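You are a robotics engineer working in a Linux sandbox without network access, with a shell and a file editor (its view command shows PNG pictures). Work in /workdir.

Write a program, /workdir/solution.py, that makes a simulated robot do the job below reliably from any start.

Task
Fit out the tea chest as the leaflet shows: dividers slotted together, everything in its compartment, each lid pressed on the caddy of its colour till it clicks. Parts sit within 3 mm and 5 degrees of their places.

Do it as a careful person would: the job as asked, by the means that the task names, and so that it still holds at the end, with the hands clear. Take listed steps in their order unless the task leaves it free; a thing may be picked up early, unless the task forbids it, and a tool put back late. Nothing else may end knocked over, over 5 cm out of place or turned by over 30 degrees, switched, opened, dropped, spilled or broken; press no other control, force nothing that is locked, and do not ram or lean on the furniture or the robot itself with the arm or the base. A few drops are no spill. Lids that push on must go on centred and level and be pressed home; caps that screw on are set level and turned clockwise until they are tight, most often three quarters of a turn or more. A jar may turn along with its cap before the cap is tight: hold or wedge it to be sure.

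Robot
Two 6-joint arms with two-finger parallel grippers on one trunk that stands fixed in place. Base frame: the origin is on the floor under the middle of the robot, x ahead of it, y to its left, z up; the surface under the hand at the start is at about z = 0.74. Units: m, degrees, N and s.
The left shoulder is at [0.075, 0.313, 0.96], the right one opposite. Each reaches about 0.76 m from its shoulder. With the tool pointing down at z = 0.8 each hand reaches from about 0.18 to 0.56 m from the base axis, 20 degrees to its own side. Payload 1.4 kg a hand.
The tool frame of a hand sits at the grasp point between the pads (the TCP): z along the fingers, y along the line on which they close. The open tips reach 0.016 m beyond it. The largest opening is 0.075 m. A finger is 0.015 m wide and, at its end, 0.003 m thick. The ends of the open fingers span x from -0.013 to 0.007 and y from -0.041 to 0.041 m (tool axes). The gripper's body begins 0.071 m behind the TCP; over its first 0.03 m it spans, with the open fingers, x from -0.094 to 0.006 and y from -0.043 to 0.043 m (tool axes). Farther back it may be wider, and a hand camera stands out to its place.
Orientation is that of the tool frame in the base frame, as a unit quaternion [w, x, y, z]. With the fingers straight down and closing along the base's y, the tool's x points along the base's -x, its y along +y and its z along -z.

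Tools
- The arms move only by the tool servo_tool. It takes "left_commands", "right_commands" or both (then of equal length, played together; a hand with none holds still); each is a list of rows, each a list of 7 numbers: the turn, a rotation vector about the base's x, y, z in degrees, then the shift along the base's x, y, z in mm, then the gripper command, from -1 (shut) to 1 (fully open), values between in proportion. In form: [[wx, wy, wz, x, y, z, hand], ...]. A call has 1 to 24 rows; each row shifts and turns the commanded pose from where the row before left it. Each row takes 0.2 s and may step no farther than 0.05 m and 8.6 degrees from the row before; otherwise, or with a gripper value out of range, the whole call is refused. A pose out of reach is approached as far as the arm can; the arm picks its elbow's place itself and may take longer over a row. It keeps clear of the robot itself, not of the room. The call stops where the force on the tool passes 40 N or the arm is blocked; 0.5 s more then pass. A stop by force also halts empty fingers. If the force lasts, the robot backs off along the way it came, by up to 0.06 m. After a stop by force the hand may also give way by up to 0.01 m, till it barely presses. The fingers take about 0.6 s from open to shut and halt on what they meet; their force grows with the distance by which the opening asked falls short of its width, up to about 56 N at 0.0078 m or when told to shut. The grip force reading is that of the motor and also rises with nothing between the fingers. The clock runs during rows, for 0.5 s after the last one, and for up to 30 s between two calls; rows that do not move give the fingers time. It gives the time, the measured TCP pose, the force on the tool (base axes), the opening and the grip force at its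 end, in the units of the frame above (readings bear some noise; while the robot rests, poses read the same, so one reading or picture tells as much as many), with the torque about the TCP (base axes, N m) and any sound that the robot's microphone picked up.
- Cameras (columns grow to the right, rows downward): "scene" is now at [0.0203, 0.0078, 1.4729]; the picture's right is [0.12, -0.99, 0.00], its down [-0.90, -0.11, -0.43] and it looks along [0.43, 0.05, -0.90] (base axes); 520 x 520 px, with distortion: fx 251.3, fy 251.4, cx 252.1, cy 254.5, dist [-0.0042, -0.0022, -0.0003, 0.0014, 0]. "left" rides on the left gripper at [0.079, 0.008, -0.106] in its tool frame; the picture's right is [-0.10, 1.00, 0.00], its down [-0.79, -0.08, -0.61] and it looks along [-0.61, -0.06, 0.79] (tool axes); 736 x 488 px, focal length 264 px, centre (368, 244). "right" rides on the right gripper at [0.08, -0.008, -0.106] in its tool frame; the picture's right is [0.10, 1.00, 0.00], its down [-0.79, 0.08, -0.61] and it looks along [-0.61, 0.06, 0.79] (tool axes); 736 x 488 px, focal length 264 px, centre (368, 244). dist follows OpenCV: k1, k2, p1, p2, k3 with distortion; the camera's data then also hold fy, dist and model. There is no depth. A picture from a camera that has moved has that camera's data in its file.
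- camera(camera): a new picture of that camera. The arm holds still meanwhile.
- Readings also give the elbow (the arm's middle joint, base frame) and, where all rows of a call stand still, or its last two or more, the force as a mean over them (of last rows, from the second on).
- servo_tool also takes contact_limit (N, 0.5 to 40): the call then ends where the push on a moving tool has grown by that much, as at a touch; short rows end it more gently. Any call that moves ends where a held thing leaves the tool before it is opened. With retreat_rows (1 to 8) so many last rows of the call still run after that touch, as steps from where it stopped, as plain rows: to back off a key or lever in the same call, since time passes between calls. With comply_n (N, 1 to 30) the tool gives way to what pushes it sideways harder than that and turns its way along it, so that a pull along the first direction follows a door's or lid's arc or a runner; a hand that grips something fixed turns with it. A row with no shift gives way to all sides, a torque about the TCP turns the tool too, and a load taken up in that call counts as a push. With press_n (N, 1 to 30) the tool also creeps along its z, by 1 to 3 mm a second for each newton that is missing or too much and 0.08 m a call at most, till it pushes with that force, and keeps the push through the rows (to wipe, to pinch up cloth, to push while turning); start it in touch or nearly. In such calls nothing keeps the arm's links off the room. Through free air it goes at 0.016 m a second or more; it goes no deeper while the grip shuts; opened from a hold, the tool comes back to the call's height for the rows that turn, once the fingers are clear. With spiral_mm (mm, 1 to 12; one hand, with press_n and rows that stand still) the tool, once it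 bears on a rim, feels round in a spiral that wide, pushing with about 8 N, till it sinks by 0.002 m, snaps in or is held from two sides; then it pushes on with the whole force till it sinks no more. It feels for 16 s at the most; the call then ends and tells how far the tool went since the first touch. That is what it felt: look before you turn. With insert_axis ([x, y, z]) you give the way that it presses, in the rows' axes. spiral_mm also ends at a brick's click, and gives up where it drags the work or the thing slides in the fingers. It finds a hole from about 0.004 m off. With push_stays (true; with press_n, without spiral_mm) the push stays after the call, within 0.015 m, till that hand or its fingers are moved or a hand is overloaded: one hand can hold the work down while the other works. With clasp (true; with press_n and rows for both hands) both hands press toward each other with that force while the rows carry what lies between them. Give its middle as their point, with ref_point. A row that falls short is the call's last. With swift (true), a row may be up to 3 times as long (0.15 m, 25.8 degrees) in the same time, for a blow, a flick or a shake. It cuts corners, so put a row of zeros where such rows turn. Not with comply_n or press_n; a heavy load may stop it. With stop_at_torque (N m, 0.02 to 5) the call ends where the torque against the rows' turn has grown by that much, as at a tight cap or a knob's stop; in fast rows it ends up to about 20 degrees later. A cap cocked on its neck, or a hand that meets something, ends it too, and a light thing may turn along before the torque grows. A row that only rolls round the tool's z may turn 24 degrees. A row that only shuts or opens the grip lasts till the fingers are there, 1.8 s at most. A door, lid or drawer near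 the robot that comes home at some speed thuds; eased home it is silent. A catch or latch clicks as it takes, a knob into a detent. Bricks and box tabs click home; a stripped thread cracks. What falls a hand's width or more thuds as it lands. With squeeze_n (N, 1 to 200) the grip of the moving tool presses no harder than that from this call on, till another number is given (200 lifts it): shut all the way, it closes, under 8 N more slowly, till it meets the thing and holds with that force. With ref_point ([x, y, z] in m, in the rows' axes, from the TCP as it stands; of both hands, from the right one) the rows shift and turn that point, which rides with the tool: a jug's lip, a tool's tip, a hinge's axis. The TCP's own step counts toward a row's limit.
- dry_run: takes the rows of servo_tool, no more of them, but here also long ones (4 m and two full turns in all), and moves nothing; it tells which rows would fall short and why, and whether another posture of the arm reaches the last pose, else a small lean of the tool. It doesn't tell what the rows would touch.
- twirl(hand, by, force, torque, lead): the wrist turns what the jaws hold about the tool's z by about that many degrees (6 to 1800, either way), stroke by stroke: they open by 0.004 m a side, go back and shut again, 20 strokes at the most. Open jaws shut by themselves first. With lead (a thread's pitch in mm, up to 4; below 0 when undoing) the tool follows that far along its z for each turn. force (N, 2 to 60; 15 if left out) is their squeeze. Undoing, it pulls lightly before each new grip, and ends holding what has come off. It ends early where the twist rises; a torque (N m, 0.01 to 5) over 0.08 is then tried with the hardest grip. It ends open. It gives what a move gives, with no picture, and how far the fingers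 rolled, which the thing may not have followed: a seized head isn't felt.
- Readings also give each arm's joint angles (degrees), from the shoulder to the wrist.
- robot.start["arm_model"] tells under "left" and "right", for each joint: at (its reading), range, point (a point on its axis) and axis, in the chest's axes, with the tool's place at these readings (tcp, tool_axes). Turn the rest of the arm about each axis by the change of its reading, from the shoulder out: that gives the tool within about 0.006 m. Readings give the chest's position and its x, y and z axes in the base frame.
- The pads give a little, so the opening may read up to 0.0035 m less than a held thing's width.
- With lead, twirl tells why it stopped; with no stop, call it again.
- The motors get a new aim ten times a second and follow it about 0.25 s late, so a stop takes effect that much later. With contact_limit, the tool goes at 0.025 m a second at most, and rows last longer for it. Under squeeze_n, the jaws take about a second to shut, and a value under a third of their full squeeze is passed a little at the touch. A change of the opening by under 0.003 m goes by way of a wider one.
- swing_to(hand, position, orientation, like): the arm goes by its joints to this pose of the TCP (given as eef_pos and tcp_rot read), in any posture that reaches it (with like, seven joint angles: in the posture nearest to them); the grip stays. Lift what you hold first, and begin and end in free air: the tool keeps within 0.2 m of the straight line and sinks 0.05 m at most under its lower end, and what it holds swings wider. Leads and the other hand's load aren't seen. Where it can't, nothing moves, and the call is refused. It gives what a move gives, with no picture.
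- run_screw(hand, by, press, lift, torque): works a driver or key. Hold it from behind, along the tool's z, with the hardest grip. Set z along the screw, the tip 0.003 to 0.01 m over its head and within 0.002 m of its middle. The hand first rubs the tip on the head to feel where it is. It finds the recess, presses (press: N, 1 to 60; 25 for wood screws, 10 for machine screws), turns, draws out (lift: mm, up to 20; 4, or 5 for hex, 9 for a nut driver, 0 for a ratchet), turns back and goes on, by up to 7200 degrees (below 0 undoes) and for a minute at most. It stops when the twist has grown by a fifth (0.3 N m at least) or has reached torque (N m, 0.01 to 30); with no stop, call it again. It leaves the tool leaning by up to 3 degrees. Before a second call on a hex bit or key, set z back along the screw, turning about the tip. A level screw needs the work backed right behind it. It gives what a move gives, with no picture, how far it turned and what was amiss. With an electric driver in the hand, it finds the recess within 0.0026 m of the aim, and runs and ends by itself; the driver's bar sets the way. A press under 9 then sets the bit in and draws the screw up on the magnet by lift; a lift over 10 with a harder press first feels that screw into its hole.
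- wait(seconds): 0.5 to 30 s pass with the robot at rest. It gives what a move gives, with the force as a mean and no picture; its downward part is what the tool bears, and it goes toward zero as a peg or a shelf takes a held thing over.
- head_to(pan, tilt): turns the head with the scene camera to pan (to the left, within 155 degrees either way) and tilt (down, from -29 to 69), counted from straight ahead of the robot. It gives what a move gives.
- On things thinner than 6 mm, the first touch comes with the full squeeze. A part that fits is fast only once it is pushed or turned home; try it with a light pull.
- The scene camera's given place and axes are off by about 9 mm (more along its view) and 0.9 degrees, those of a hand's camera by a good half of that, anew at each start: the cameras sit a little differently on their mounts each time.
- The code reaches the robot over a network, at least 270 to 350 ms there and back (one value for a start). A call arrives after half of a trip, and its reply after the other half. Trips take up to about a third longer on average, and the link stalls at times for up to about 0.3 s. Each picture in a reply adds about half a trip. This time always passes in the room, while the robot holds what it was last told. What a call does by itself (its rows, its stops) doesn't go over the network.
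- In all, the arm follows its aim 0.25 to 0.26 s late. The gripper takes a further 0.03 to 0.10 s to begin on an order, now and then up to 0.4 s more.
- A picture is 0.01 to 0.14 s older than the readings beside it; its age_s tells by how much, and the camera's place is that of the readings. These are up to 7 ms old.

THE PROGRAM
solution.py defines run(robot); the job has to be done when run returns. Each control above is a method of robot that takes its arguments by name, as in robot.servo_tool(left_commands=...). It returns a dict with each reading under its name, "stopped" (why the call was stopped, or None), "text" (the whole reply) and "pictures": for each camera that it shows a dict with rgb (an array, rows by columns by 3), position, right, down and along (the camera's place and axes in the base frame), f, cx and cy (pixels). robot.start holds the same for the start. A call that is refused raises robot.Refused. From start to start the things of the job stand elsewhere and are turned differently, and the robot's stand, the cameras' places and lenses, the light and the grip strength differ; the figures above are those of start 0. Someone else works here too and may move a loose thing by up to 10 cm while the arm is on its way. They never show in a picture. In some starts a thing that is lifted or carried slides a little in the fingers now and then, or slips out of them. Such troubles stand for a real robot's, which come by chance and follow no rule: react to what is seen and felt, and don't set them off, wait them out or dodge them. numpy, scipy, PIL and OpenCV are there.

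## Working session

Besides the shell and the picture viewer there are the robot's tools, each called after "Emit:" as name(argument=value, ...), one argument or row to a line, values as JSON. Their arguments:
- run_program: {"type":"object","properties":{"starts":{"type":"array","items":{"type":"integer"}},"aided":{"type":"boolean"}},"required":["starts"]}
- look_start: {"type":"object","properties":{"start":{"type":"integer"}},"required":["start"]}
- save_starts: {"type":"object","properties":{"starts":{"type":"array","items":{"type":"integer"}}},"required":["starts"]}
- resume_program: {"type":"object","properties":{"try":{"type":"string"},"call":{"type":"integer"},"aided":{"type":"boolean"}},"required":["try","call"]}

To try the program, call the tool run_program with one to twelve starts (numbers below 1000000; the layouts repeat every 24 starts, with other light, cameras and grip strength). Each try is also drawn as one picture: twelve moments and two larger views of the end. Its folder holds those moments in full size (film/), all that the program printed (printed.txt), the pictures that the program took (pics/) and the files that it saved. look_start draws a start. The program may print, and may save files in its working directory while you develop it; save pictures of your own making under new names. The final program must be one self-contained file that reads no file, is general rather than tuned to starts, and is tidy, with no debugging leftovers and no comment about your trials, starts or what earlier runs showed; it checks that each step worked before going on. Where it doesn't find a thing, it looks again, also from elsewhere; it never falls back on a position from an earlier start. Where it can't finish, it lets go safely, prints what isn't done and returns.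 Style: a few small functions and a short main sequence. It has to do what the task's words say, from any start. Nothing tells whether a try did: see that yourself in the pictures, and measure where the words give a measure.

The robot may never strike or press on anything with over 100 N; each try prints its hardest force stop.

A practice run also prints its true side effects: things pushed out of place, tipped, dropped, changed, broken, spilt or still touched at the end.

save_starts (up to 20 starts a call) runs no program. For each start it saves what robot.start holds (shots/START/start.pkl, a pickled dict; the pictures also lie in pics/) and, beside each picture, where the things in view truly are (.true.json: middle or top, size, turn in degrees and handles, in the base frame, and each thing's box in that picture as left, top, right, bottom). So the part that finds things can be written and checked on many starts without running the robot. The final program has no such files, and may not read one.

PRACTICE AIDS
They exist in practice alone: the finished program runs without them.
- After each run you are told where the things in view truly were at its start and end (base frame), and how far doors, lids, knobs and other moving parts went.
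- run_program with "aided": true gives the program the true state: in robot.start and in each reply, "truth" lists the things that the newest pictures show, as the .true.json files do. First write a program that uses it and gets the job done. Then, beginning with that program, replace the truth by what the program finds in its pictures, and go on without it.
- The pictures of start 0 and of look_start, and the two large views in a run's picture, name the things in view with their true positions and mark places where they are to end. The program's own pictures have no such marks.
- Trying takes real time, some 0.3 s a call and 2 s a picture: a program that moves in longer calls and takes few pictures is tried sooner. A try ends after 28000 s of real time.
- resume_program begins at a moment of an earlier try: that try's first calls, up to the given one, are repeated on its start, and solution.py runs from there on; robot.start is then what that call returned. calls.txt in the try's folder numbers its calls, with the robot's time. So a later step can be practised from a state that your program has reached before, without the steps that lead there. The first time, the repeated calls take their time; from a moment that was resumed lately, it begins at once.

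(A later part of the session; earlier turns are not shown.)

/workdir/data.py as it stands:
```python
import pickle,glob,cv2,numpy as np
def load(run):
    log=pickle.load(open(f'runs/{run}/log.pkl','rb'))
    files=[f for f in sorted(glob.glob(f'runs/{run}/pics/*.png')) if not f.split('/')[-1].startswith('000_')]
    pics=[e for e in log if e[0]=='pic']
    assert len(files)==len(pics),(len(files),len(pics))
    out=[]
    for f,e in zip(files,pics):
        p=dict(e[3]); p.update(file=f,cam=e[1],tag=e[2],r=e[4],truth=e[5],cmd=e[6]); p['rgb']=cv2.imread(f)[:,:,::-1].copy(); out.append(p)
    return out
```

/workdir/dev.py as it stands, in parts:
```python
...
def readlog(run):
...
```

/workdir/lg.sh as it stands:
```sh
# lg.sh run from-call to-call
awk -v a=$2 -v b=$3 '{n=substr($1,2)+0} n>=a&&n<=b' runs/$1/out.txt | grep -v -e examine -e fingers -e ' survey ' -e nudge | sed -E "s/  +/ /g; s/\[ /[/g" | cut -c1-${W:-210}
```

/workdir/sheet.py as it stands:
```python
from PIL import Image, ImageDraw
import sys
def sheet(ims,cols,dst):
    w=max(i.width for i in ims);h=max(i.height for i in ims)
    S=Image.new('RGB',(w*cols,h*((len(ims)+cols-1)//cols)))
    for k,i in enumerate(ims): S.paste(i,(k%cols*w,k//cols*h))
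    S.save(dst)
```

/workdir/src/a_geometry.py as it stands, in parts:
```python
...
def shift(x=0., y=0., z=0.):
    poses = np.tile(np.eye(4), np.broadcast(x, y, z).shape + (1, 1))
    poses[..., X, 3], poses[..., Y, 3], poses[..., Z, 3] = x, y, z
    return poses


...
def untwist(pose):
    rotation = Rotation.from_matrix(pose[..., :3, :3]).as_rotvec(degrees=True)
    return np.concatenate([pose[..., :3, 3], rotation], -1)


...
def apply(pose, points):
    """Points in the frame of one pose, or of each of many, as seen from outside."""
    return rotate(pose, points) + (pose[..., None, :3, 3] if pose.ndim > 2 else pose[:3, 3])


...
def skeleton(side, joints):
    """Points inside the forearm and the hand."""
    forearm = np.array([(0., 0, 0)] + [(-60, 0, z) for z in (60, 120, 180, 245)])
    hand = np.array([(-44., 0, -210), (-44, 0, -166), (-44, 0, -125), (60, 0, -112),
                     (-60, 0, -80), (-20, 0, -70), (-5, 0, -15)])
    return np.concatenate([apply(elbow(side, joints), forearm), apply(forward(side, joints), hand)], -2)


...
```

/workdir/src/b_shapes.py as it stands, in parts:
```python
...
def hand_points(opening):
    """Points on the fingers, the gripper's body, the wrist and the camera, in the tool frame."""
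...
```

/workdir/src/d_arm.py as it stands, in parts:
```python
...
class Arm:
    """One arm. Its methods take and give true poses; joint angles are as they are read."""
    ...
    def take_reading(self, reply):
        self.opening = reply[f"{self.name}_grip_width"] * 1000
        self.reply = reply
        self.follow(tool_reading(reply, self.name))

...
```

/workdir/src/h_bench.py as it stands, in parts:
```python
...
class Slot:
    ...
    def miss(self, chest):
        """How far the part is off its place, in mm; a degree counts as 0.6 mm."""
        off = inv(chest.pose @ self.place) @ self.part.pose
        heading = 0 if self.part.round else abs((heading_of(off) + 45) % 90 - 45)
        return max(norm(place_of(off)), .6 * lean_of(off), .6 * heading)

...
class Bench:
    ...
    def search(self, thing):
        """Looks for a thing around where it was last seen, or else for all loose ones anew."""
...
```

View /workdir/v/a.png

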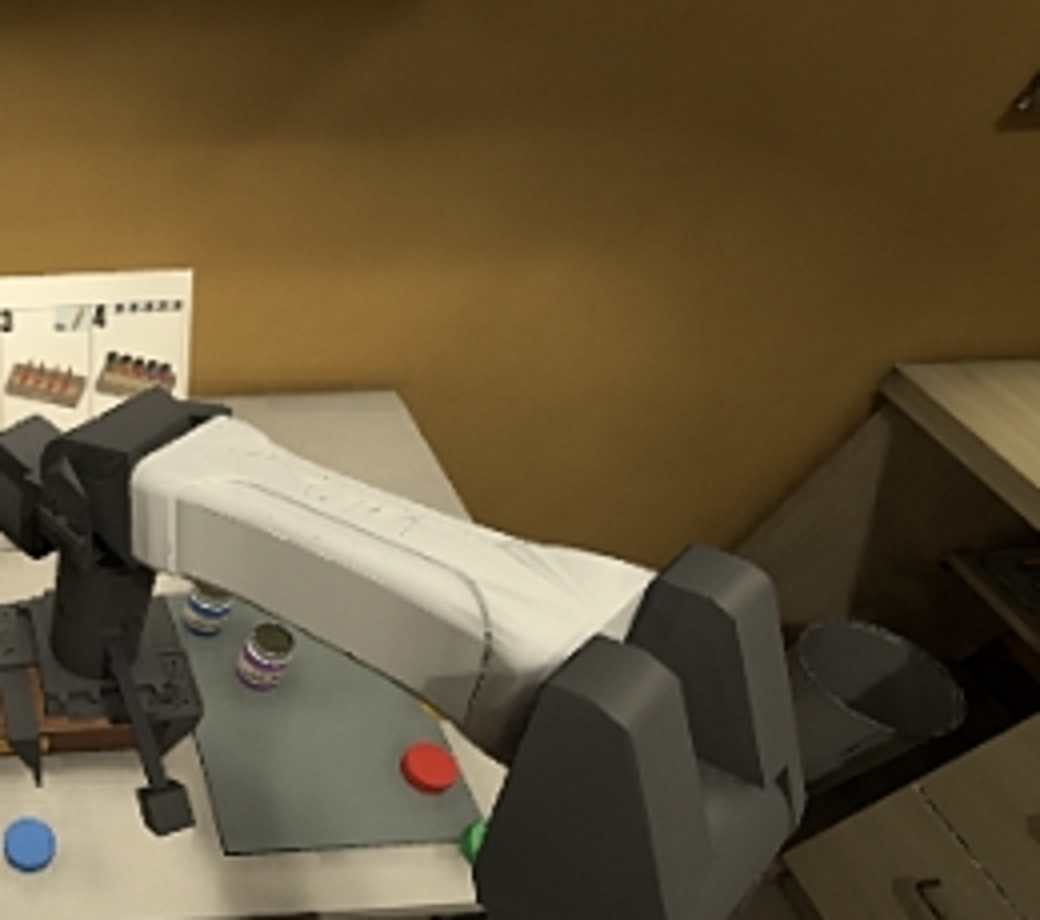

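```bash
cd /workdir; sed -n 1,60p dev.py; cat tp.py; timeout 100 python3 tp.py 019_start36 right 301 306; grep -n "error right\|bounds" runs/019_start36/out.txt
```

```text
import re,glob,pickle,sys,time,json,os
def LOG(*a): print(*["%.2f"%x if isinstance(x,float) else x for x in a]) if VERB[0] else 0
VERB=[1]
def SHOW(*a): pass
def TRUTH(*a): pass
def MODE(s): return s
exec(''.join(open(f).read() for f in sorted(glob.glob('/workdir/src/[a-y]_*.py'))))
from data import load
from sheet import sheet, Image
np.set_printoptions(precision=2,suppress=True,linewidth=170)
NOM={'left':twist([79,8,-106,-28.46,-31.35,91.75]),'right':twist([80,-8,-106,-30.63,-27.68,81.06])}
def campose(p):
    T=shift(*np.array(p['position'])*1000); T[:3,:3]=Rotation.from_matrix(np.c_[p['right'],p['down'],p['along']]).as_matrix(); return T
def whiteof(rgb):
    a=rgb[::4,::4].reshape(-1,3).astype(float); l=a.sum(1); return np.median(a[l>np.percentile(l,80)],0)
def draw(view,fits,box=None,sc=1,text=''):
    im=np.clip(255*np.clip(view.rgb/view.white*.8,0,1)**.75,0,255).astype('u1'); im[view.covered>0]=im[view.covered>0]*.8+[0,0,50]
    if box is None: box=(0,0,im.shape[1],im.shape[0])
    if isinstance(box,int):
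        c=np.median(fits[0].debug[0]+view.centre,0).astype(int); c=np.clip(c,box,[im.shape[1]-box,im.shape[0]-box]); box=(c[0]-box,c[1]-box,c[0]+box,c[1]+box)
    im=cv2.resize(im[box[1]:box[3],box[0]:box[2]],None,fx=sc,fy=sc,interpolation=cv2.INTER_CUBIC)
    for f in fits:
        if not hasattr(f,'debug'): continue
        px,n,fo,w,sh,miss=f.debug; px=px+view.centre
        for u,ww,s,m in zip(px,w,sh,miss):
            if s: cv2.circle(im,tuple(np.round(((u+.5-box[:2])*sc-.5)*8).astype(int).tolist()),8 if sc>1 else 5,(0,255,0) if ww>0 and abs(m)<.8 else (255,0,255),-1,cv2.LINE_AA,3)
    cv2.putText(im,text,(3,12),0,.4,(0,255,255))
    return Image.fromarray(im)
def readlog(run):
    out=[]; f=open(f'/workdir/runs/{run}/log.pkl','rb')
    try:
        while True: out.append(pickle.load(f))
    except Exception: pass
    files=[x for x in sorted(glob.glob(f'/workdir/runs/{run}/pics/*.png'),key=lambda x:int(x.split('/')[-1].split('_')[0])) if not x.split('/')[-1].startswith('000_')]
    k=0
    for e in out:
        if e[0]=='camera' and k<len(files): e[2]['file']=files[k]; k+=1
    return out
class End(BaseException): pass
class Replay:
    """gives the recorded replies in order"""
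    class Refused(Exception): pass
    def __init__(s,run,stop=None): s.log=readlog(run); s.start=s.log[0][2]; s.i=0; s.stop=stop or len(s.log)-1; s.truth={}
    def __getattr__(s,name):
        def call(**kw):
            if s.i>=s.stop: raise End()
            if name!=s.log[s.i+1][0]:
                if name=='camera':
                    while s.log[s.i+1][0]!='camera': s.i+=1
                else: return s.last
            s.i+=1; n,k,r=s.log[s.i]
            if n=='camera':
                c=k['camera']; r=dict(r); r['pictures']={c:dict(r['pictures'][c],rgb=cv2.imread(r['file'])[:,:,::-1].copy())}
            else: s.last=r
            return r
        return call
def truths(run):
    T={}
    for n,k,r in readlog(run):
        for t in r.get('truth') or []: T[t['name'],tuple(np.round(t['centre'],2))]=t
from dev import *
def tool(r,h):
    w,x,y,z=r[h+'_tcp_rot']; P=shift(*np.multiply(r[h+'_eef_pos'],1000)); P[:3,:3]=Rotation.from_quat([x,y,z,w]).as_matrix(); return P
L=readlog(sys.argv[1]); h=sys.argv[2]; s=1 if h=='left' else -1
M=inv(tool(L[0][2],h))@campose(L[0][2]['pictures'][h])
for a,b in zip(map(int,sys.argv[3::2]),map(int,sys.argv[4::2])):
  for i in range(a,b):
    n,k,r=L[i]
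    if n=='camera':
        if k['camera']!=h: continue
        p=r['pictures'][h]; T=campose(p)@inv(M); print(i,'   cam',place_of(T),inverse(s,T)[0],'age',p['age_s'])
    else:
        T=tool(r,h); q,sl=inverse(s,T); rows=np.array(k.get(h+'_commands',[[0]*7])); print(i,'servo ',place_of(T),q,'slack %.1f'%sl,r[h+'_force'],len(rows),'cmd',rows[:,3:6].sum(0),'t',r['clock'])
  print()
301 servo  [ 577.4 -469.9  819.8] [ -8.15  60.53  56.14  52.75 138.29  90.87] slack 34.9 [4.8, -0.3, 1.7] 4 cmd [ -5.72  -6.46 -35.59] t 575.1
302    cam [ 576.49 -470.28  820.41] [ -8.14  60.1   56.95  52.18 138.5   90.62] age 0.051
303 servo  [ 579.1 -468.7  799.2] [ -8.42  62.18  57.2   49.62 136.7   89.77] slack 36.6 [-1.2, -0.3, 10.2] 7 cmd [ -0.06  -0.2  -47.18] t 578.0
304 servo  [ 579.9 -468.8  797.5] [ -8.49  62.45  56.99  49.47 136.43  89.77] slack 36.3 [-9.8, -1.3, 17.8] 1 cmd [ -0.88   0.3  -20.86] t 579.1
305 servo  [ 580.2 -468.7  798.6] [ -8.53  62.61  56.32  50.15 136.25  89.73] slack 35.2 [-13.9, 0.1, 10.0] 1 cmd [ 2.09  0.91 19.16] t 580.2

44:[30 p14 t69] error right [-0.   -0.04 -0.43 -0.74  2.05 -2.53  0.15  0.07 -0.12  0.09 -0.11 -0.01  8.19  0.92 -0.5   0.04 -0.62 -0.  ] [-1.35 -1.99  9.27] [526.35 -73.87 740.     0.     0.    -0.58]
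103:[57 p26 t134] bounds [[-234. -602.    0.]
```

```bash
cd /workdir; cat > tr.py <<'E'
from dev import *
def tool(r,h):
    w,x,y,z=r[h+'_tcp_rot']; P=shift(*np.multiply(r[h+'_eef_pos'],1000)); P[:3,:3]=Rotation.from_quat([x,y,z,w]).as_matrix(); return P
run,h,i=sys.argv[1],sys.argv[2],int(sys.argv[3])
L=readlog(run); s=1 if h=='left' else -1
txt=open(f'runs/{run}/out.txt').read()
err=np.array(re.search(r'error %s \[([^\]]*)\]'%h,txt).group(1).split(),float)
class R: start=L[0][2]
arm=Arm(R,h,s); arm.error=err; arm.take_reading(L[i][2])
T=arm.tool; print('tool',untwist(T)); print('cam box',apply(T,hand_points(60)[-8:])); print('wrist',apply(T,hand_points(60)[-16:-8])); print('skeleton',skeleton(s,arm.joints))
seen={}
for n,k,r in L[:i+1]:
    for t in r.get('truth') or []: seen[t['name']]=t
for t in seen.values(): print(t['name'],t['centre'],t.get('size'),t['tilt'])
E
timeout 100 python3 tr.py 019_start36 right 303; sed -n '/examine/p' runs/019_start36/out.txt | awk '$NF!=""' | grep -n "caddy" | head -20 | cut -c1-170
```

```text
tool [ 587.55 -471.66  802.06  104.77   86.44  -38.66]
cam box [[ 577.05 -352.4   812.56]
 [ 576.39 -329.51  831.95]
 [ 620.15 -357.37  819.89]
 [ 619.49 -334.48  839.27]
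 [ 582.65 -334.57  791.71]
 [ 581.99 -311.69  811.09]
 [ 625.75 -339.54  799.03]
 [ 625.09 -316.65  818.42]]
wrist [[ 537.73 -402.    950.26]
 [ 536.63 -363.86  982.57]
 [ 600.42 -409.22  960.92]
 [ 599.32 -371.08  993.23]
 [ 550.52 -361.26  902.6 ]
 [ 549.43 -323.11  934.9 ]
 [ 613.21 -368.48  913.25]
 [ 612.12 -330.34  945.56]]
skeleton [[ 310.81 -336.74 1083.2 ]
 [ 391.67 -348.58 1106.04]
 [ 443.4  -356.16 1076.6 ]
 [ 495.13 -363.73 1047.17]
 [ 551.17 -371.94 1015.27]
 [ 564.09 -341.69  972.05]
 [ 565.14 -374.21  942.43]
 [ 566.12 -404.51  914.83]
 [ 590.65 -345.57  831.7 ]
 [ 563.48 -448.31  895.97]
 [ 573.03 -429.34  860.63]
 [ 577.84 -460.09  812.87]]
long divider [0.516, -0.065, 0.767] [0.283, 0.004, 0.038] 0
short divider [0.515, -0.037, 0.767] [0.115, 0.004, 0.038] 0
green tea caddy [0.543, 0.046, 0.778] [0.046, 0.046, 0.06] 0
yellow tea caddy [0.574, -0.489, 0.771] [0.046, 0.046, 0.06] 89
red tea caddy [0.785, -0.42, 0.77] [0.046, 0.046, 0.06] 0
blue tea caddy [0.6, -0.297, 0.778] [0.046, 0.046, 0.06] 1
purple tea caddy [0.528, -0.339, 0.778] [0.046, 0.046, 0.06] 0
honey jar [0.511, 0.344, 0.777] [0.042, 0.042, 0.058] 0
creamer jar [0.673, 0.426, 0.769] [0.042, 0.042, 0.058] 0
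pink sugar carton [0.418, 0.413, 0.769] [0.047, 0.047, 0.058] 0
green caddy lid [0.322, -0.498, 0.753] [0.049, 0.049, 0.016] 12
6:[57 p26 t134] examine green caddy False [ 680.63 -467.86  780.  ] 0.86 [ 679.33 -468.23  771.     -0.27    0.3   -15.89]
7:[57 p26 t134] examine yellow caddy False [ 583.68 -570.59  780.  ] 0.80 [ 582.52 -568.49  769.33   -0.49    0.62  -11.59]
8:[57 p26 t134] examine red caddy False [ 796.98 -424.61  780.  ] 0.83 [ 793.46 -431.03  768.64   -0.33    0.43    7.43]
9:[57 p26 t134] examine blue caddy False [ 622.46 -316.47  780.  ] 0.84 [ 610.47 -304.56  778.15    0.13    0.44   13.87]
10:[57 p26 t134] examine purple caddy False [ 549.74 -354.32  780.  ] 0.68 [ 540.01 -347.25  775.61   -0.69    0.75    0.67]
32:[298 p101 t562] examine yellow caddy False [ 501.27 -527.33  780.  ] 0 
33:[298 p101 t562] examine yellow caddy False [ 603.07 -516.52  780.  ] 0 
34:[298 p101 t562] examine yellow caddy False [ 472.18 -538.15  780.  ] 0 
35:[298 p101 t562] examine yellow caddy False [ 569.13 -505.71  780.  ] 0 
36:[298 p101 t562] examine yellow caddy False [ 477.03 -505.71  780.  ] 0 
37:[298 p101 t562] examine yellow caddy False [ 593.37 -554.37  780.  ] 0 
38:[298 p101 t562] examine yellow caddy False [ 617.61 -489.49  780.  ] 0 
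39:[298 p101 t562] examine yellow caddy True [ 501.27 -527.33  780.  ] 0 
40:[298 p101 t562] examine yellow caddy True [ 603.07 -516.52  780.  ] 0.79 [ 583.81 -495.96  771.42   15.88  126.4   126.95]
```

```bash
cd /workdir; timeout 100 python3 tr.py 019_start82 right 231; grep -n "examine" runs/019_start82/out.txt | awk '{ if ($0 ~ /\] 0\.[6-9]/) print }' | head -20 | cut -c1-170; sed -n 405,417p runs/019_start82/out.txt | cut -c1-170
```

```text
tool [ 780.15 -298.73  799.4     5.93  115.62   -4.31]
cam box [[ 661.53 -308.23  782.64]
 [ 634.66 -305.25  795.66]
 [ 666.23 -264.48  782.32]
 [ 639.37 -261.5   795.34]
 [ 649.42 -307.11  757.42]
 [ 622.56 -304.13  770.44]
 [ 654.12 -263.37  757.1 ]
 [ 627.26 -260.39  770.12]]
wrist [[ 675.28 -318.66  933.21]
 [ 630.51 -313.69  954.91]
 [ 682.12 -255.03  932.74]
 [ 637.35 -250.06  954.44]
 [ 647.61 -316.11  875.55]
 [ 602.84 -311.14  897.25]
 [ 654.45 -252.48  875.08]
 [ 609.68 -247.51  896.79]]
skeleton [[ 340.21 -291.61 1003.86]
 [ 421.26 -289.19 1028.85]
 [ 474.28 -287.6  1000.79]
 [ 527.29 -286.01  972.74]
 [ 584.72 -284.29  942.35]
 [ 611.72 -277.87  928.15]
 [ 650.54 -282.36  907.94]
 [ 686.72 -286.54  889.1 ]
 [ 650.66 -282.98  790.76]
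 [ 733.74 -291.89  882.64]
 [ 724.28 -291.03  842.52]
 [ 765.95 -295.93  803.93]]
long divider [0.513, 0.033, 0.767] [0.283, 0.004, 0.038] 0
short divider [0.513, 0.117, 0.767] [0.115, 0.004, 0.038] 0
green tea caddy [0.78, -0.297, 0.77] [0.046, 0.046, 0.06] 0
yellow tea caddy [0.528, -0.325, 0.778] [0.046, 0.046, 0.06] 0
red tea caddy [0.491, -0.46, 0.77] [0.046, 0.046, 0.06] 0
blue tea caddy [0.523, -0.237, 0.778] [0.046, 0.046, 0.06] 0
purple tea caddy [0.654, -0.455, 0.77] [0.046, 0.046, 0.06] 0
honey jar [0.553, 0.537, 0.769] [0.042, 0.042, 0.058] 0
creamer jar [0.697, 0.407, 0.769] [0.042, 0.042, 0.058] 0
pink sugar carton [0.736, 0.5, 0.769] [0.047, 0.047, 0.058] 0
green caddy lid [0.405, -0.373, 0.756] [0.049, 0.049, 0.016] 0
73:[55 p25 t125] examine wood long divider False [424.49 244.25 766.8 ] 0.81 [496.51 246.4  765.8   -0.19  -0.04   0.03]
74:[55 p25 t125] examine wood short divider False [400.02 438.9  766.8 ] 0.77 [ 415.3   440.28  766.57    0.08   -0.13 -179.8 ]
75:[55 p25 t125] examine wood short divider False [429.38 287.51 766.8 ] 0.77 [416.08 288.05 766.45   0.02   0.16   0.48]
76:[55 p25 t125] examine wood short divider False [409.81 390.24 766.8 ] 0.79 [415.56 389.31 766.31  -0.2   -0.11   0.12]
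77:[55 p25 t125] examine wood short divider False [448.95 336.17 766.8 ] 0.77 [414.56 337.95 766.9    0.38   0.01   0.24]
78:[55 p25 t125] examine green caddy False [ 791.49 -296.42  780.  ] 0.82 [ 789.06 -299.41  770.27   -0.4     0.27  -10.12]
82:[55 p25 t125] examine yellow caddy False [561.5  536.22 780.  ] 0.61 [561.8  538.28 772.19   2.94  -9.58  -4.26]
86:[55 p25 t125] examine red caddy False [ 502.78 -464.02  780.  ] 0.83 [ 499.79 -461.5   770.03    0.19    0.26   23.06]
87:[55 p25 t125] examine blue caddy False [ 620.22 -199.09  780.  ] 0.77 [ 607.2  -196.46  777.81   -0.17    0.77    1.47]
88:[55 p25 t125] examine purple caddy False [ 664.26 -458.62  780.  ] 0.83 [ 663.   -455.91  770.36    0.4     0.1    -6.22]
89:[55 p25 t125] examine green lid False [ 419.59 -366.7   753.6 ] 0.80 [ 412.52 -375.31  754.03    0.03    0.12   -7.46]
90:[55 p25 t125] examine yellow lid False [ 331.51 -361.3   753.6 ] 0.86 [ 323.62 -349.06  754.16   -1.06   -8.72    0.22]
91:[55 p25 t125] examine red lid False [ 448.95 -193.69  753.6 ] 0.90 [ 456.69 -196.43  754.52    0.03    0.02    3.64]
92:[55 p25 t125] examine blue lid False [336.41 -31.49 753.6 ] 0.85 [327.76 -21.72 745.38  -0.    -0.05  -2.47]
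93:[55 p25 t125] examine purple lid False [ 634.9  -318.04  753.6 ] 0.84 [ 627.31 -321.54  754.61    0.13    0.09    4.7 ]
94:[55 p25 t125] examine pink carton False [747.45 509.18 778.8 ] 0.74 [745.12 501.7  767.31   0.24  -0.13   1.41]
95:[55 p25 t125] examine amber jar False [669.16 325.36 778.8 ] 0.73 [691.02 331.67 765.46   0.15   0.44   4.67]
96:[55 p25 t125] examine white jar False [693.62 406.46 778.8 ] 0.68 [706.06 407.95 765.91   0.34   0.05   4.11]
98:[55 p25 t125] examine amber jar False [546.82 525.4  778.8 ] 0.77 [560.44 537.49 768.04  -0.26   0.01  -8.2 ]
100:[55 p25 t125] examine white jar False [448.95 563.25 778.8 ] 0.63 [439.57 578.22 768.65   0.35   0.13 -21.83]
[225 p85 t435]   move right 15 miss [ 3.35 -2.77  6.72  0.03 -0.89 -0.02] F [-6.1, -0.7, 0.1]
[226 p86 t435]   sight green caddy [-0.96  0.91 -1.97  0.14 -0.09  1.69] q 0.95 0.91 shown 0.35 [0.6  0.35 0.36 0.29 0.19 2.07]
[226 p86 t435] take green caddy right 19.62 tilt 64.84 65.00 at [ 787.95 -298.7   738.3    -0.26    0.19   -8.42]
[227 p86 t439]   move right 7 miss [-2.    2.89 -5.86 -0.35  0.54 -0.32] F [-18.8, 0.2, 4.0]
[228 p87 t439]   sight green caddy [-0.9   0.05 -0.14  0.07  0.42  3.93] q 0.76 0.71 shown 0.90 [0.42 0.32 0.33 0.19 0.3  1.84]
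[229 p87 t441]     nudge [ -2.77   0.02 -10.17   0.07   0.6   -0.78]
[230 p87 t442]     nudge [ 0.1  -0.16 -3.7   0.13  0.51 -0.05]
[231 p87 t443]   move right 4 miss [-0.28 -0.14  7.04 -0.14  0.17  0.24] F [2.9, 0.2, 3.6]
[232 p87 t445]     nudge [-0.29  1.43  6.95 -0.2   0.01  0.26]
[233 p87 t446]     nudge [-0.01  0.68  6.95 -0.15  0.01  0.34]
[235 p87 t448]     nudge [ 1.48 -1.53  8.64 -0.51 -0.22 -0.34]
[235 p87 t448] SETBACK something holds the right hand up
[236 p87 t451]   move right 8 miss [ -1.16   0.24 -14.11  -0.    -0.01   0.06] F [0.8, 0.0, -0.9]
```

```bash
cd /workdir; W=190 sh lg.sh 019_start36 770 800| grep -v TRUTH; echo; W=190 sh lg.sh 019_start51 465 500| grep -v TRUTH
```

```text
[772 p209 t1430] lean left miss [1.09 -3.27 2.85 -0.12 -0.66 0.19] F [-1.0, 0.8, 0.8] [0.01, 0.12, -0.02]
[774 p209 t1434] move left 8 miss [6.27 -6.55 10.49 -1.53 -1.84 -0.17] F [-0.2, 0.5, -1.4]
[774 p209 t1434] PLAN amber jar at y = 112 mm left 2.52
[775 p209 t1439] move left 9 miss [-2.08 1.31 -2.22 0.5 -0.07 0.11] F [-2.2, 1.2, 0.6]
[776 p210 t1439] sight amber jar [0.56 1.51 -1.09 0.21 0.16 0.13] q 0.83 0.53 shown 1.00 [0.37 0.33 0.45 0.2 0.18 3. ]
[776 p210 t1439] take amber jar left 2.51 tilt 14.74 15.00 at [405.12 -6.36 738.91 0.14 0.22 -39.87]
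[777 p210 t1441] move left 2 miss [0.57 0.03 1.61 -0.21 0.29 0.11] F [0.3, 0.4, 0.7]
[778 p211 t1441] sight amber jar [0.22 0.22 -0.29 0.07 -0.07 0.43] q 0.81 0.58 shown 1.00 [0.36 0.33 0.41 0.18 0.18 3.33]
[779 p211 t1444] move left 4 miss [0.47 -0.54 -0.69 0.08 -0.5 -0.09] F [0.0, 0.6, 0.9]
[780 p211 t1445] gripped amber jar 40.30 [-0.25 -0.67 -1.67 0.05 -0.24 -0.12]
[780 p211 t1445] destination True [500.23 41.82 747.47 0.65 0.03 -34.11] tilt 14.94 margin 28.44
[781 p211 t1448] move left 9 miss [-7.23 5.78 -23.97 2.05 4.22 0.24] F [14.5, -8.1, -0.1]
[782 p212 t1448] chest left [-3.11 12.71 -5.09 -1.14 -0.26 0.42] q 0.18 shown 0.44 [0.37 0.34 0.75 0.32 0.45 0.14]
[782 p212 t1448] chest left [-30.9 13. -4.32 -0.11 -0.04 -0.55] q 0.27 shown 0.54 [0.33 0.35 0.49 0.2 0.23 0.11]
[782 p212 t1448] chest left [-30.88 12.99 -4.63 -0.2 -0.08 -0.55] q 0.29 shown 0.54 [0.32 0.35 0.47 0.19 0.21 0.11]
[782 p212 t1448] SETBACK the chest is not where it was
[783 p212 t1451] move left 3 miss [8.77 -5.04 19.33 -2.08 -3.83 -0.29] F [-2.9, 1.8, -3.7]
[784 p212 t1456] move left 19 miss [-2.89 -2.06 4.91 -0.15 -0.11 0.58] F [1.3, -0.7, -0.3]
[785 p213 t1456] scene chest [518.14 -66.38 732.63 -0.14 -0.78 0.05] 0.87
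[785 p213 t1456] destination True [490.04 45.6 748. -0. -0. -29.95] tilt 15.15 margin 31.84
[786 p213 t1463] move left 19 miss [1.04 0.21 -3.19 -0.26 0.29 -0.78] F [10.2, -6.1, 0.4]
[787 p214 t1463] chest left [12.65 -5.38 -0.01 -0.08 0.28 -0.63] q 0.85 shown 0.44 [0.33 0.33 0.43 0.14 0.16 0.11]
[787 p214 t1463] load amber jar [-0.25 -0.08 0.13 0.31 0.61 -0.06] q 0.75 0.61 shown 1.00 [0.34 0.32 0.37 0.23 0.19 0.59]
[788 p214 t1466] move left 4 miss [0.63 0.47 -0.7 0.46 -0.36 0.21] F [-4.0, 1.1, -1.7]
[789 p215 t1466] chest left [0.16 -0.08 -0.6 -0.06 0.38 -0.08] q 0.92 shown 0.48 [0.32 0.33 0.36 0.12 0.14 0.1 ]
[789 p215 t1466] load amber jar [0.08 -0.13 -0.05 0.27 -0.19 -0.06] q 0.78 0.80 shown 1.00 [0.34 0.32 0.38 0.23 0.19 0.59]
[796 p215 t1476] lean left miss [-2.44 1.01 -4.29 -0.1 0.54 0.1 ] F [-1.3, 0.9, -1.2] [0.06, 0.03, -0.05]
[797 p215 t1478] move left 3 miss [-1.85 0.89 -1.12 -0.1 0.54 0.14] F [-1.4, 1.6, 0.0]
[798 p216 t1478] chest left [-1.04 0.13 -1.27 -0.17 0.32 -0.03] q 0.93 shown 0.47 [0.32 0.32 0.35 0.11 0.14 0.1 ]

[465 p139 t887] sight red lid [-1.36 1.2 -0.23 -0.3 0.36 0.17] q 0.99 1.00 shown 1.00 [0.42 0.33 0.48 0.34 0.28 1.83]
[465 p139 t887] take red lid right 6.26 tilt 29.39 30.00 at [446.72 -196.48 747.01 -0.19 0.59 10.43]
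[466 p139 t889] move right 5 miss [1.1 -0.11 -0.34 -0.3 -0.08 -0. ] F [1.6, -0.1, 0.4]
[467 p140 t889] sight red lid [0.46 -0.36 0.06 0.11 -0.75 -1.05] q 0.96 1.00 shown 1.00 [0.43 0.33 0.38 0.29 0.25 3.76]
[468 p140 t892] move right 3 miss [0.53 0.17 -0.08 0.11 -0.19 0.17] F [1.0, 0.3, 0.9]
[469 p140 t894] gripped red lid 47.30 [0.3 0.13 -0.48 0.17 -0.19 -0.03]
[469 p140 t894] destination True [539.51 33.55 797.39 -0.09 -0.17 45.87] tilt 30.34 margin 22.46
[470 p140 t898] move right 15 miss [0.46 -0.75 1.87 -0.13 -0.12 -0.05] F [-3.7, -1.7, -0.6]
[471 p141 t898] chest right [-1.79 -0. -1.77 0.43 0.26 0.45] q 0.91 shown 0.42 [0.34 0.37 0.37 0.12 0.18 0.12]
[471 p141 t898] load red lid [-0.14 -0.31 -1.09 0.04 0.99 -0.03] q 0.82 0.85 shown 0.96 [0.38 0.33 0.45 0.39 0.26 0.55]
[471 p141 t898] standing red caddy [28.34 -0.43 8.38 -0.01 0.04 51.58] q 0.91 0.65 shown 0.55
[472 p141 t900] move right 2 miss [-1.36 -0.16 -3.52 -0.06 0.37 0.2 ] F [1.8, 1.3, -0.8]
[473 p142 t900] chest right [1.62 -1.64 -0.87 0.36 0.13 -0.24] q 0.89 shown 0.40 [0.33 0.34 0.34 0.11 0.17 0.11]
[473 p142 t900] load red lid [0.11 -0.3 -0.06 -0.11 -0.15 0.06] q 0.84 0.75 shown 0.99 [0.38 0.33 0.46 0.4 0.27 0.55]
[476 p142 t905] lean right miss [2.22 1.78 10.15 0.55 -0.73 -0.08] F [0.3, 0.6, 2.7] [-0.08, 0.14, 0.01]
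[476 p142 t905] on caddy [3.07 -0.9 11.19 -0.15 -0.9 -0.08]
[477 p142 t908] press 6 miss [1.32 2.08 8.26 0.55 -0.73 -0.08] F [5.2, 2.6, 11.2] False
[477 p142 t908] pressed [2.65 -0.06 9.3 -0.15 -0.91 -0.08]
[478 p142 t910] press 12 miss [0.74 3.48 2.72 0.93 -0.44 0.07] F [0.2, -0.4, 18.1] False
[478 p142 t910] pressed [3.27 1.46 3.76 0.33 -0.97 0.07]
[479 p142 t913] press 17 miss [-0.54 1.27 -4.84 0.18 -0.02 0.09] F [-3.5, -2.6, 24.1] False
[479 p142 t913] pressed [0.5 0.73 -3.84 0.11 -0.15 0.09]
[480 p142 t914] TEXT stopped in row 6 (right hand): the arm was blocked; the commanded pose is now the measured one
[480 p142 t914] SETBACK the red lid has not clicked
[481 p142 t916] move right 4 miss [-7.43 -5.62 -9.88 -1.99 2.6 -0.03] F [14.5, 9.6, -0.6]
[481 p142 t916] destination True [539.68 31.65 797.06 0.39 -0. 39.96] tilt 31.19 margin 27.91
[482 p142 t919] move right 3 miss [0.83 -1.95 -2.14 0.11 -0.12 -0.76] F [13.7, 7.9, 0.0]
[483 p143 t919] chest right [-1.22 2.38 -1.75 0.49 0.36 0.35] q 0.91 shown 0.42 [0.34 0.36 0.35 0.12 0.17 0.11]
[483 p143 t919] load red lid [-2.38 -0.22 -3.25 -0.02 13.33 0. ] q 0.43 0.40 shown 0.91 [0.47 0.34 0.58 0.46 0.33 0.53]
[483 p143 t919] load red lid [-1.18 -0.23 -0.61 0.16 20.38 -0.16] q 0.71 0.66 shown 0.84 [0.47 0.35 0.61 0.68 0.25 0.77]
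[483 p143 t919] standing red caddy [25.46 -2.56 8.54 -0.02 -0.01 52.93] q 0.88 0.71 shown 0.53
[484 p143 t922] move right 4 miss [-0.39 0.19 0.17 -0.03 -0.08 0.17] F [2.3, 2.9, -0.7]
[485 p144 t922] chest right [1.42 -2.79 -1.22 0.21 0.32 -0.36] q 0.80 shown 0.39 [0.33 0.33 0.32 0.11 0.12 0.11]
[485 p144 t922] load red lid [-0.12 -0.13 0.32 0.15 -0.2 -0.2 ] q 0.77 0.59 shown 0.88 [0.42 0.34 0.5 0.49 0.22 0.42]
[492 p144 t931] lean right miss [0.6 0.86 1.47 0.05 -0.28 0.15] F [0.4, -0.5, 1.5] [-0.01, 0.1, 0.05]
[492 p144 t931] on caddy [-2.51 -0.1 2.49 -0.15 -0.24 0.15]
[493 p144 t933] TEXT heard: snap
[493 p144 t933] press 6 miss [-0.69 0.76 -2.22 -0.1 -0.34 0.2 ] F [0.9, 0.8, 10.3] True
[493 p144 t933] pressed [-3.57 0.59 -1.2 -0.29 -0.2 0.2 ]
[494 p144 t936] press 2 miss [0.32 0.97 -0.72 -0.11 -0.45 0.09] F [-2.6, -1.4, 3.2] True
[495 p145 t936] chest right [-1.26 0.46 -2.24 -0.01 0.38 0.16] q 0.87 shown 0.44 [0.32 0.32 0.32 0.1 0.12 0.1 ]
[495 p145 t936] standing red closed caddy [29.95 -3.38 8.45 -0.01 0.02 39.71] q 0.56 0.82 shown 0.25
[496 p145 t938] move right 1 miss [0.38 -0.2 -0.68 -0.04 -0.1 -0.43] F [8.3, 4.4, -3.3]
[497 p146 t938] chest right [-0.06 1.73 -1.39 0.15 0.26 0.1 ] q 0.91 shown 0.44 [0.32 0.32 0.32 0.1 0.11 0.1 ]
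[499 p146 t941] release [-0.6 -0.06 1.79 -0.08 0.19 -0.18]
```

```bash
cd /workdir; cat > ts.py <<'E'
import glob,re,numpy as np
rows=[]
for f in sorted(glob.glob('runs/01[4-9]_*/out.txt')):
    L=open(f).read().split('\n')
    for i,l in enumerate(L):
        if '] on caddy' in l:
            v=np.array(l.split('on caddy [')[1].strip(']').split(),float)
            m=re.search(r'miss \[([^\]]*)\]',L[i-1]); miss=np.array(m.group(1).split(),float) if m else np.zeros(6)
            pr=[];ok=False
            for x in L[i+1:i+20]:
                if ' press ' in x:
                    fo=int(x.split('press ')[1].split()[0])
                    if fo>2: pr.append(fo)
                    ok|=x.endswith('True')
                if 'SETBACK' in x or 'standing' in x: break
            rows.append((f.split('/')[1],l.split(']')[0],np.hypot(*miss[:2]),v[2],pr[-1] if pr else 0,ok))
for r in sorted(rows,key=lambda r:-r[3])[:45]: print('%s %s lateral %.1f height %.1f force %d %s'%r)
print(len(rows),sum(r[5] for r in rows))
print([r for r in rows if not r[5]])
E
python3 ts.py
```

```text
014_start57 [514 p165 t883 lateral 1.1 height 12.8 force 6 True
019_start51 [476 p142 t905 lateral 2.8 height 11.2 force 17 False
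014_start67 [556 p179 t871 lateral 2.4 height 9.0 force 6 True
014_start63 [458 p163 t798 lateral 3.3 height 8.8 force 6 True
014_start52 [602 p186 t1099 lateral 3.1 height 8.6 force 6 True
019_start48 [553 p160 t987 lateral 4.2 height 8.3 force 6 True
014_start57 [745 p211 t1241 lateral 4.1 height 8.3 force 6 True
019_start35 [472 p151 t871 lateral 2.7 height 8.2 force 6 True
019_start37 [469 p143 t863 lateral 0.4 height 8.2 force 6 True
014_start31 [519 p160 t868 lateral 4.1 height 8.1 force 6 True
014_start50 [768 p227 t1375 lateral 2.0 height 8.0 force 17 True
014_start31 [710 p198 t1151 lateral 2.8 height 7.7 force 22 False
014_start30 [459 p135 t854 lateral 1.9 height 7.6 force 6 True
019_start35 [517 p160 t957 lateral 1.0 height 7.5 force 12 True
014_start47 [477 p143 t795 lateral 0.9 height 7.2 force 12 True
014_start31 [653 p188 t1066 lateral 1.6 height 6.7 force 22 True
014_start31 [586 p174 t969 lateral 1.4 height 6.5 force 12 True
019_start51 [408 p126 t775 lateral 0.7 height 6.0 force 12 True
014_start67 [821 p233 t1261 lateral 2.6 height 5.6 force 12 True
019_start74 [475 p151 t864 lateral 0.8 height 5.0 force 12 True
014_start57 [562 p175 t958 lateral 2.1 height 4.9 force 6 True
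019_start37 [358 p117 t691 lateral 1.2 height 4.8 force 6 True
019_start82 [502 p145 t953 lateral 0.3 height 4.3 force 12 True
019_start53 [531 p153 t975 lateral 0.7 height 3.9 force 12 True
014_start52 [507 p166 t964 lateral 0.6 height 3.9 force 12 True
019_start53 [487 p141 t908 lateral 1.0 height 3.7 force 12 True
019_start82 [565 p159 t1053 lateral 0.9 height 3.2 force 12 True
014_start50 [660 p205 t1218 lateral 1.2 height 3.1 force 12 True
014_start56 [593 p178 t992 lateral 0.7 height 3.1 force 12 True
014_start30 [433 p129 t810 lateral 0.7 height 3.0 force 12 True
019_start76 [454 p163 t860 lateral 1.1 height 2.9 force 6 True
019_start51 [593 p168 t1084 lateral 0.8 height 2.9 force 12 True
019_start82 [456 p136 t866 lateral 1.6 height 2.7 force 12 True
019_start36 [459 p137 t844 lateral 0.9 height 2.6 force 12 True
019_start51 [492 p144 t931 lateral 1.0 height 2.5 force 6 True
014_start56 [563 p172 t941 lateral 0.6 height 2.2 force 12 True
014_start56 [450 p148 t779 lateral 1.2 height 2.2 force 12 True
014_start47 [359 p117 t612 lateral 1.1 height 2.1 force 12 True
019_start36 [520 p151 t944 lateral 1.0 height 2.1 force 12 True
019_start74 [399 p132 t753 lateral 0.3 height 2.1 force 6 True
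019_start49 [849 p238 t1690 lateral 1.3 height 2.1 force 6 True
019_start76 [482 p170 t901 lateral 0.6 height 2.0 force 12 True
014_start67 [489 p165 t783 lateral 0.3 height 1.9 force 12 True
019_start82 [535 p152 t1008 lateral 0.9 height 1.9 force 6 True
014_start52 [632 p192 t1143 lateral 0.5 height 1.9 force 12 True
94 92
[('014_start31', '[710 p198 t1151', np.float64(2.7598007174431998), np.float64(7.7), 22, False), ('019_start51', '[476 p142 t905', np.float64(2.845487655921213), np.float64(11.19), 17, False)]
```

```bash
cd /workdir; cat > ts2.py <<'E'
import glob,re,numpy as np
for f in sorted(glob.glob('runs/01[4-9]_*/out.txt')):
    L=open(f).read().split('\n')
    for i,l in enumerate(L):
        if '] on caddy' in l:
            hs=[float(l.split('on caddy [')[1].split()[2])];ok=False
            for x in L[i+1:i+20]:
                if ' pressed [' in x: hs.append(float(x.split('pressed [')[1].split()[2]))
                if ' press ' in x: ok|=x.endswith('True')
                if 'SETBACK' in x or 'standing' in x: break
            if len(hs)>2 and hs[1]>1 or len(hs)>3: print(f.split('/')[1],l.split(']')[0],hs,ok)
E
python3 ts2.py; W=190 sh lg.sh 019_start49 545 575| grep -v TRUTH
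```

```text
014_start31 [653 p188 t1066 [6.72, 3.8, -2.29, -7.34, -14.62] True
014_start31 [710 p198 t1151 [7.7, 4.95, 1.35, -7.21, -13.34] False
014_start50 [768 p227 t1375 [8.03, 5.63, 2.42, -3.38] True
014_start63 [507 p173 t882 [1.87, -3.31, -6.23, -8.99] True
019_start36 [487 p144 t892 [1.64, -1.24, -4.02, -8.34] True
019_start51 [476 p142 t905 [11.19, 9.3, 3.76, -3.84] False
[548 p174 t1132] release [-0.34 0.48 1.63 0.2 0.3 -0.08]
[550 p174 t1135] move right 4 miss [0.58 -0.69 3.86 0.24 -0.53 0.01] F [-1.0, -0.5, -0.7]
[551 p175 t1135] chest right [-0.03 0.06 -1.2 -0.06 0. -0.02] q 0.97 shown 0.62 [0.33 0.33 0.33 0.11 0.18 0.11]
[551 p175 t1135] standing blue closed caddy [26.91 -57.81 8. -0.01 -0.01 47.83] q 0.71 0.91 shown 0.61
[551 p175 t1135] PLAN blue closed caddy at y = -56 mm right 1.38
[552 p175 t1140] move right 5 miss [-0.29 -0.16 -3.25 -0.33 0.11 -0.23] F [2.8, 1.6, -0.7]
[553 p176 t1140] chest right [0.66 0.34 -0.93 0.08 -0.05 -0.02] q 0.95 shown 0.48 [0.33 0.32 0.33 0.11 0.15 0.11]
[553 p176 t1140] standing blue closed caddy [27.13 -57.59 8. -0. 0.05 47.41] q 0.81 1.00 shown 0.52
[553 p176 t1140] take blue closed caddy right 1.39 tilt 20.05 20.00 at [531.71 -125.42 747.03 0.05 -0.03 47.34]
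[554 p176 t1142] move right 1 miss [0.09 0.12 2.14 0.14 -0.15 0.32] F [-4.0, -0.2, -1.8]
[555 p177 t1142] chest right [-0.68 0.12 -1.65 0.07 -0.03 0.08] q 0.95 shown 0.48 [0.33 0.32 0.33 0.11 0.16 0.11]
[555 p177 t1142] standing blue closed caddy [27.14 -57.43 7.91 0.01 0.05 62.75] q 0.82 0.98 shown 0.53
[557 p177 t1145] move right 4 miss [-0.34 0.7 -2.9 -0.14 0.36 0.01] F [-0.5, -0.2, 1.4]
[560 p177 t1148] DONE blue closed caddy at y = -56 mm 2 1.68
[561 p177 t1151] move right 5 miss [-0.21 -1.5 -0.58 -0.12 0.21 -0.03] F [-0.6, 1.1, -1.0]
[561 p177 t1151] PLAN purple lid at y = -112 mm right 3.83
[562 p177 t1156] move right 14 miss [1.95 0.14 -0.11 -0.23 -0.11 -0.16] F [2.5, -0.4, -0.3]
[563 p178 t1156] sight purple lid [-0.82 0.49 0.93 -0.02 0.26 -0.62] q 0.93 1.00 shown 1.00 [0.42 0.35 0.6 0.36 0.33 2.6 ]
[563 p178 t1156] take purple lid right 3.77 tilt 14.66 15.00 at [437.5 -385.15 746.79 0.04 0.34 6.37]
[564 p178 t1159] move right 6 miss [-2.76 0.71 0.68 0.13 0.04 -0.25] F [0.2, -0.2, 1.8]
[565 p179 t1159] sight purple lid [-0.34 0.44 0.15 -1.1 0.75 -0.65] q 0.88 1.00 shown 1.00 [0.46 0.33 0.49 0.51 0.46 3.92]
[567 p179 t1163] move right 3 miss [0.49 -0.87 -0.88 -0.04 0.29 0.43] F [-7.1, 0.5, 3.0]
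[568 p179 t1165] gripped purple lid 47.60 [0.89 0.71 -1.01 0.06 0.05 0.44]
[568 p179 t1165] destination True [531.96 -179.73 796.24 0.05 -0.06 55.98] tilt 15.03 margin 35.13
[569 p179 t1169] move right 15 miss [0.22 1.23 2.03 0.31 -0.4 -0. ] F [2.4, 0.3, -0.4]
[570 p180 t1169] chest right [0.05 0.47 -1.6 0.06 -0.16 0.03] q 0.97 shown 0.66 [0.33 0.32 0.33 0.11 0.17 0.11]
[570 p180 t1169] load purple lid [-0.97 0.18 -0.61 -0.38 -1.66 0.09] q 0.77 0.89 shown 1.00 [0.39 0.33 0.48 0.43 0.36 0.6 ]
[570 p180 t1169] standing purple caddy [28.1 -111.7 8.1 -0.01 0.02 39.85] q 0.87 0.67 shown 0.57
[571 p180 t1171] move right 2 miss [-0.82 -0.57 -1.53 0.04 0.25 -0.26] F [-3.4, -0.9, 0.1]
[572 p181 t1171] chest right [-0.31 0.19 -2.14 -0.04 -0.13 0.06] q 0.95 shown 0.59 [0.33 0.32 0.33 0.11 0.17 0.11]
[572 p181 t1171] load purple lid [0.2 0.1 -0.06 -0.42 -0.31 0.09] q 0.77 0.92 shown 1.00 [0.42 0.33 0.51 0.41 0.41 0.6 ]
```

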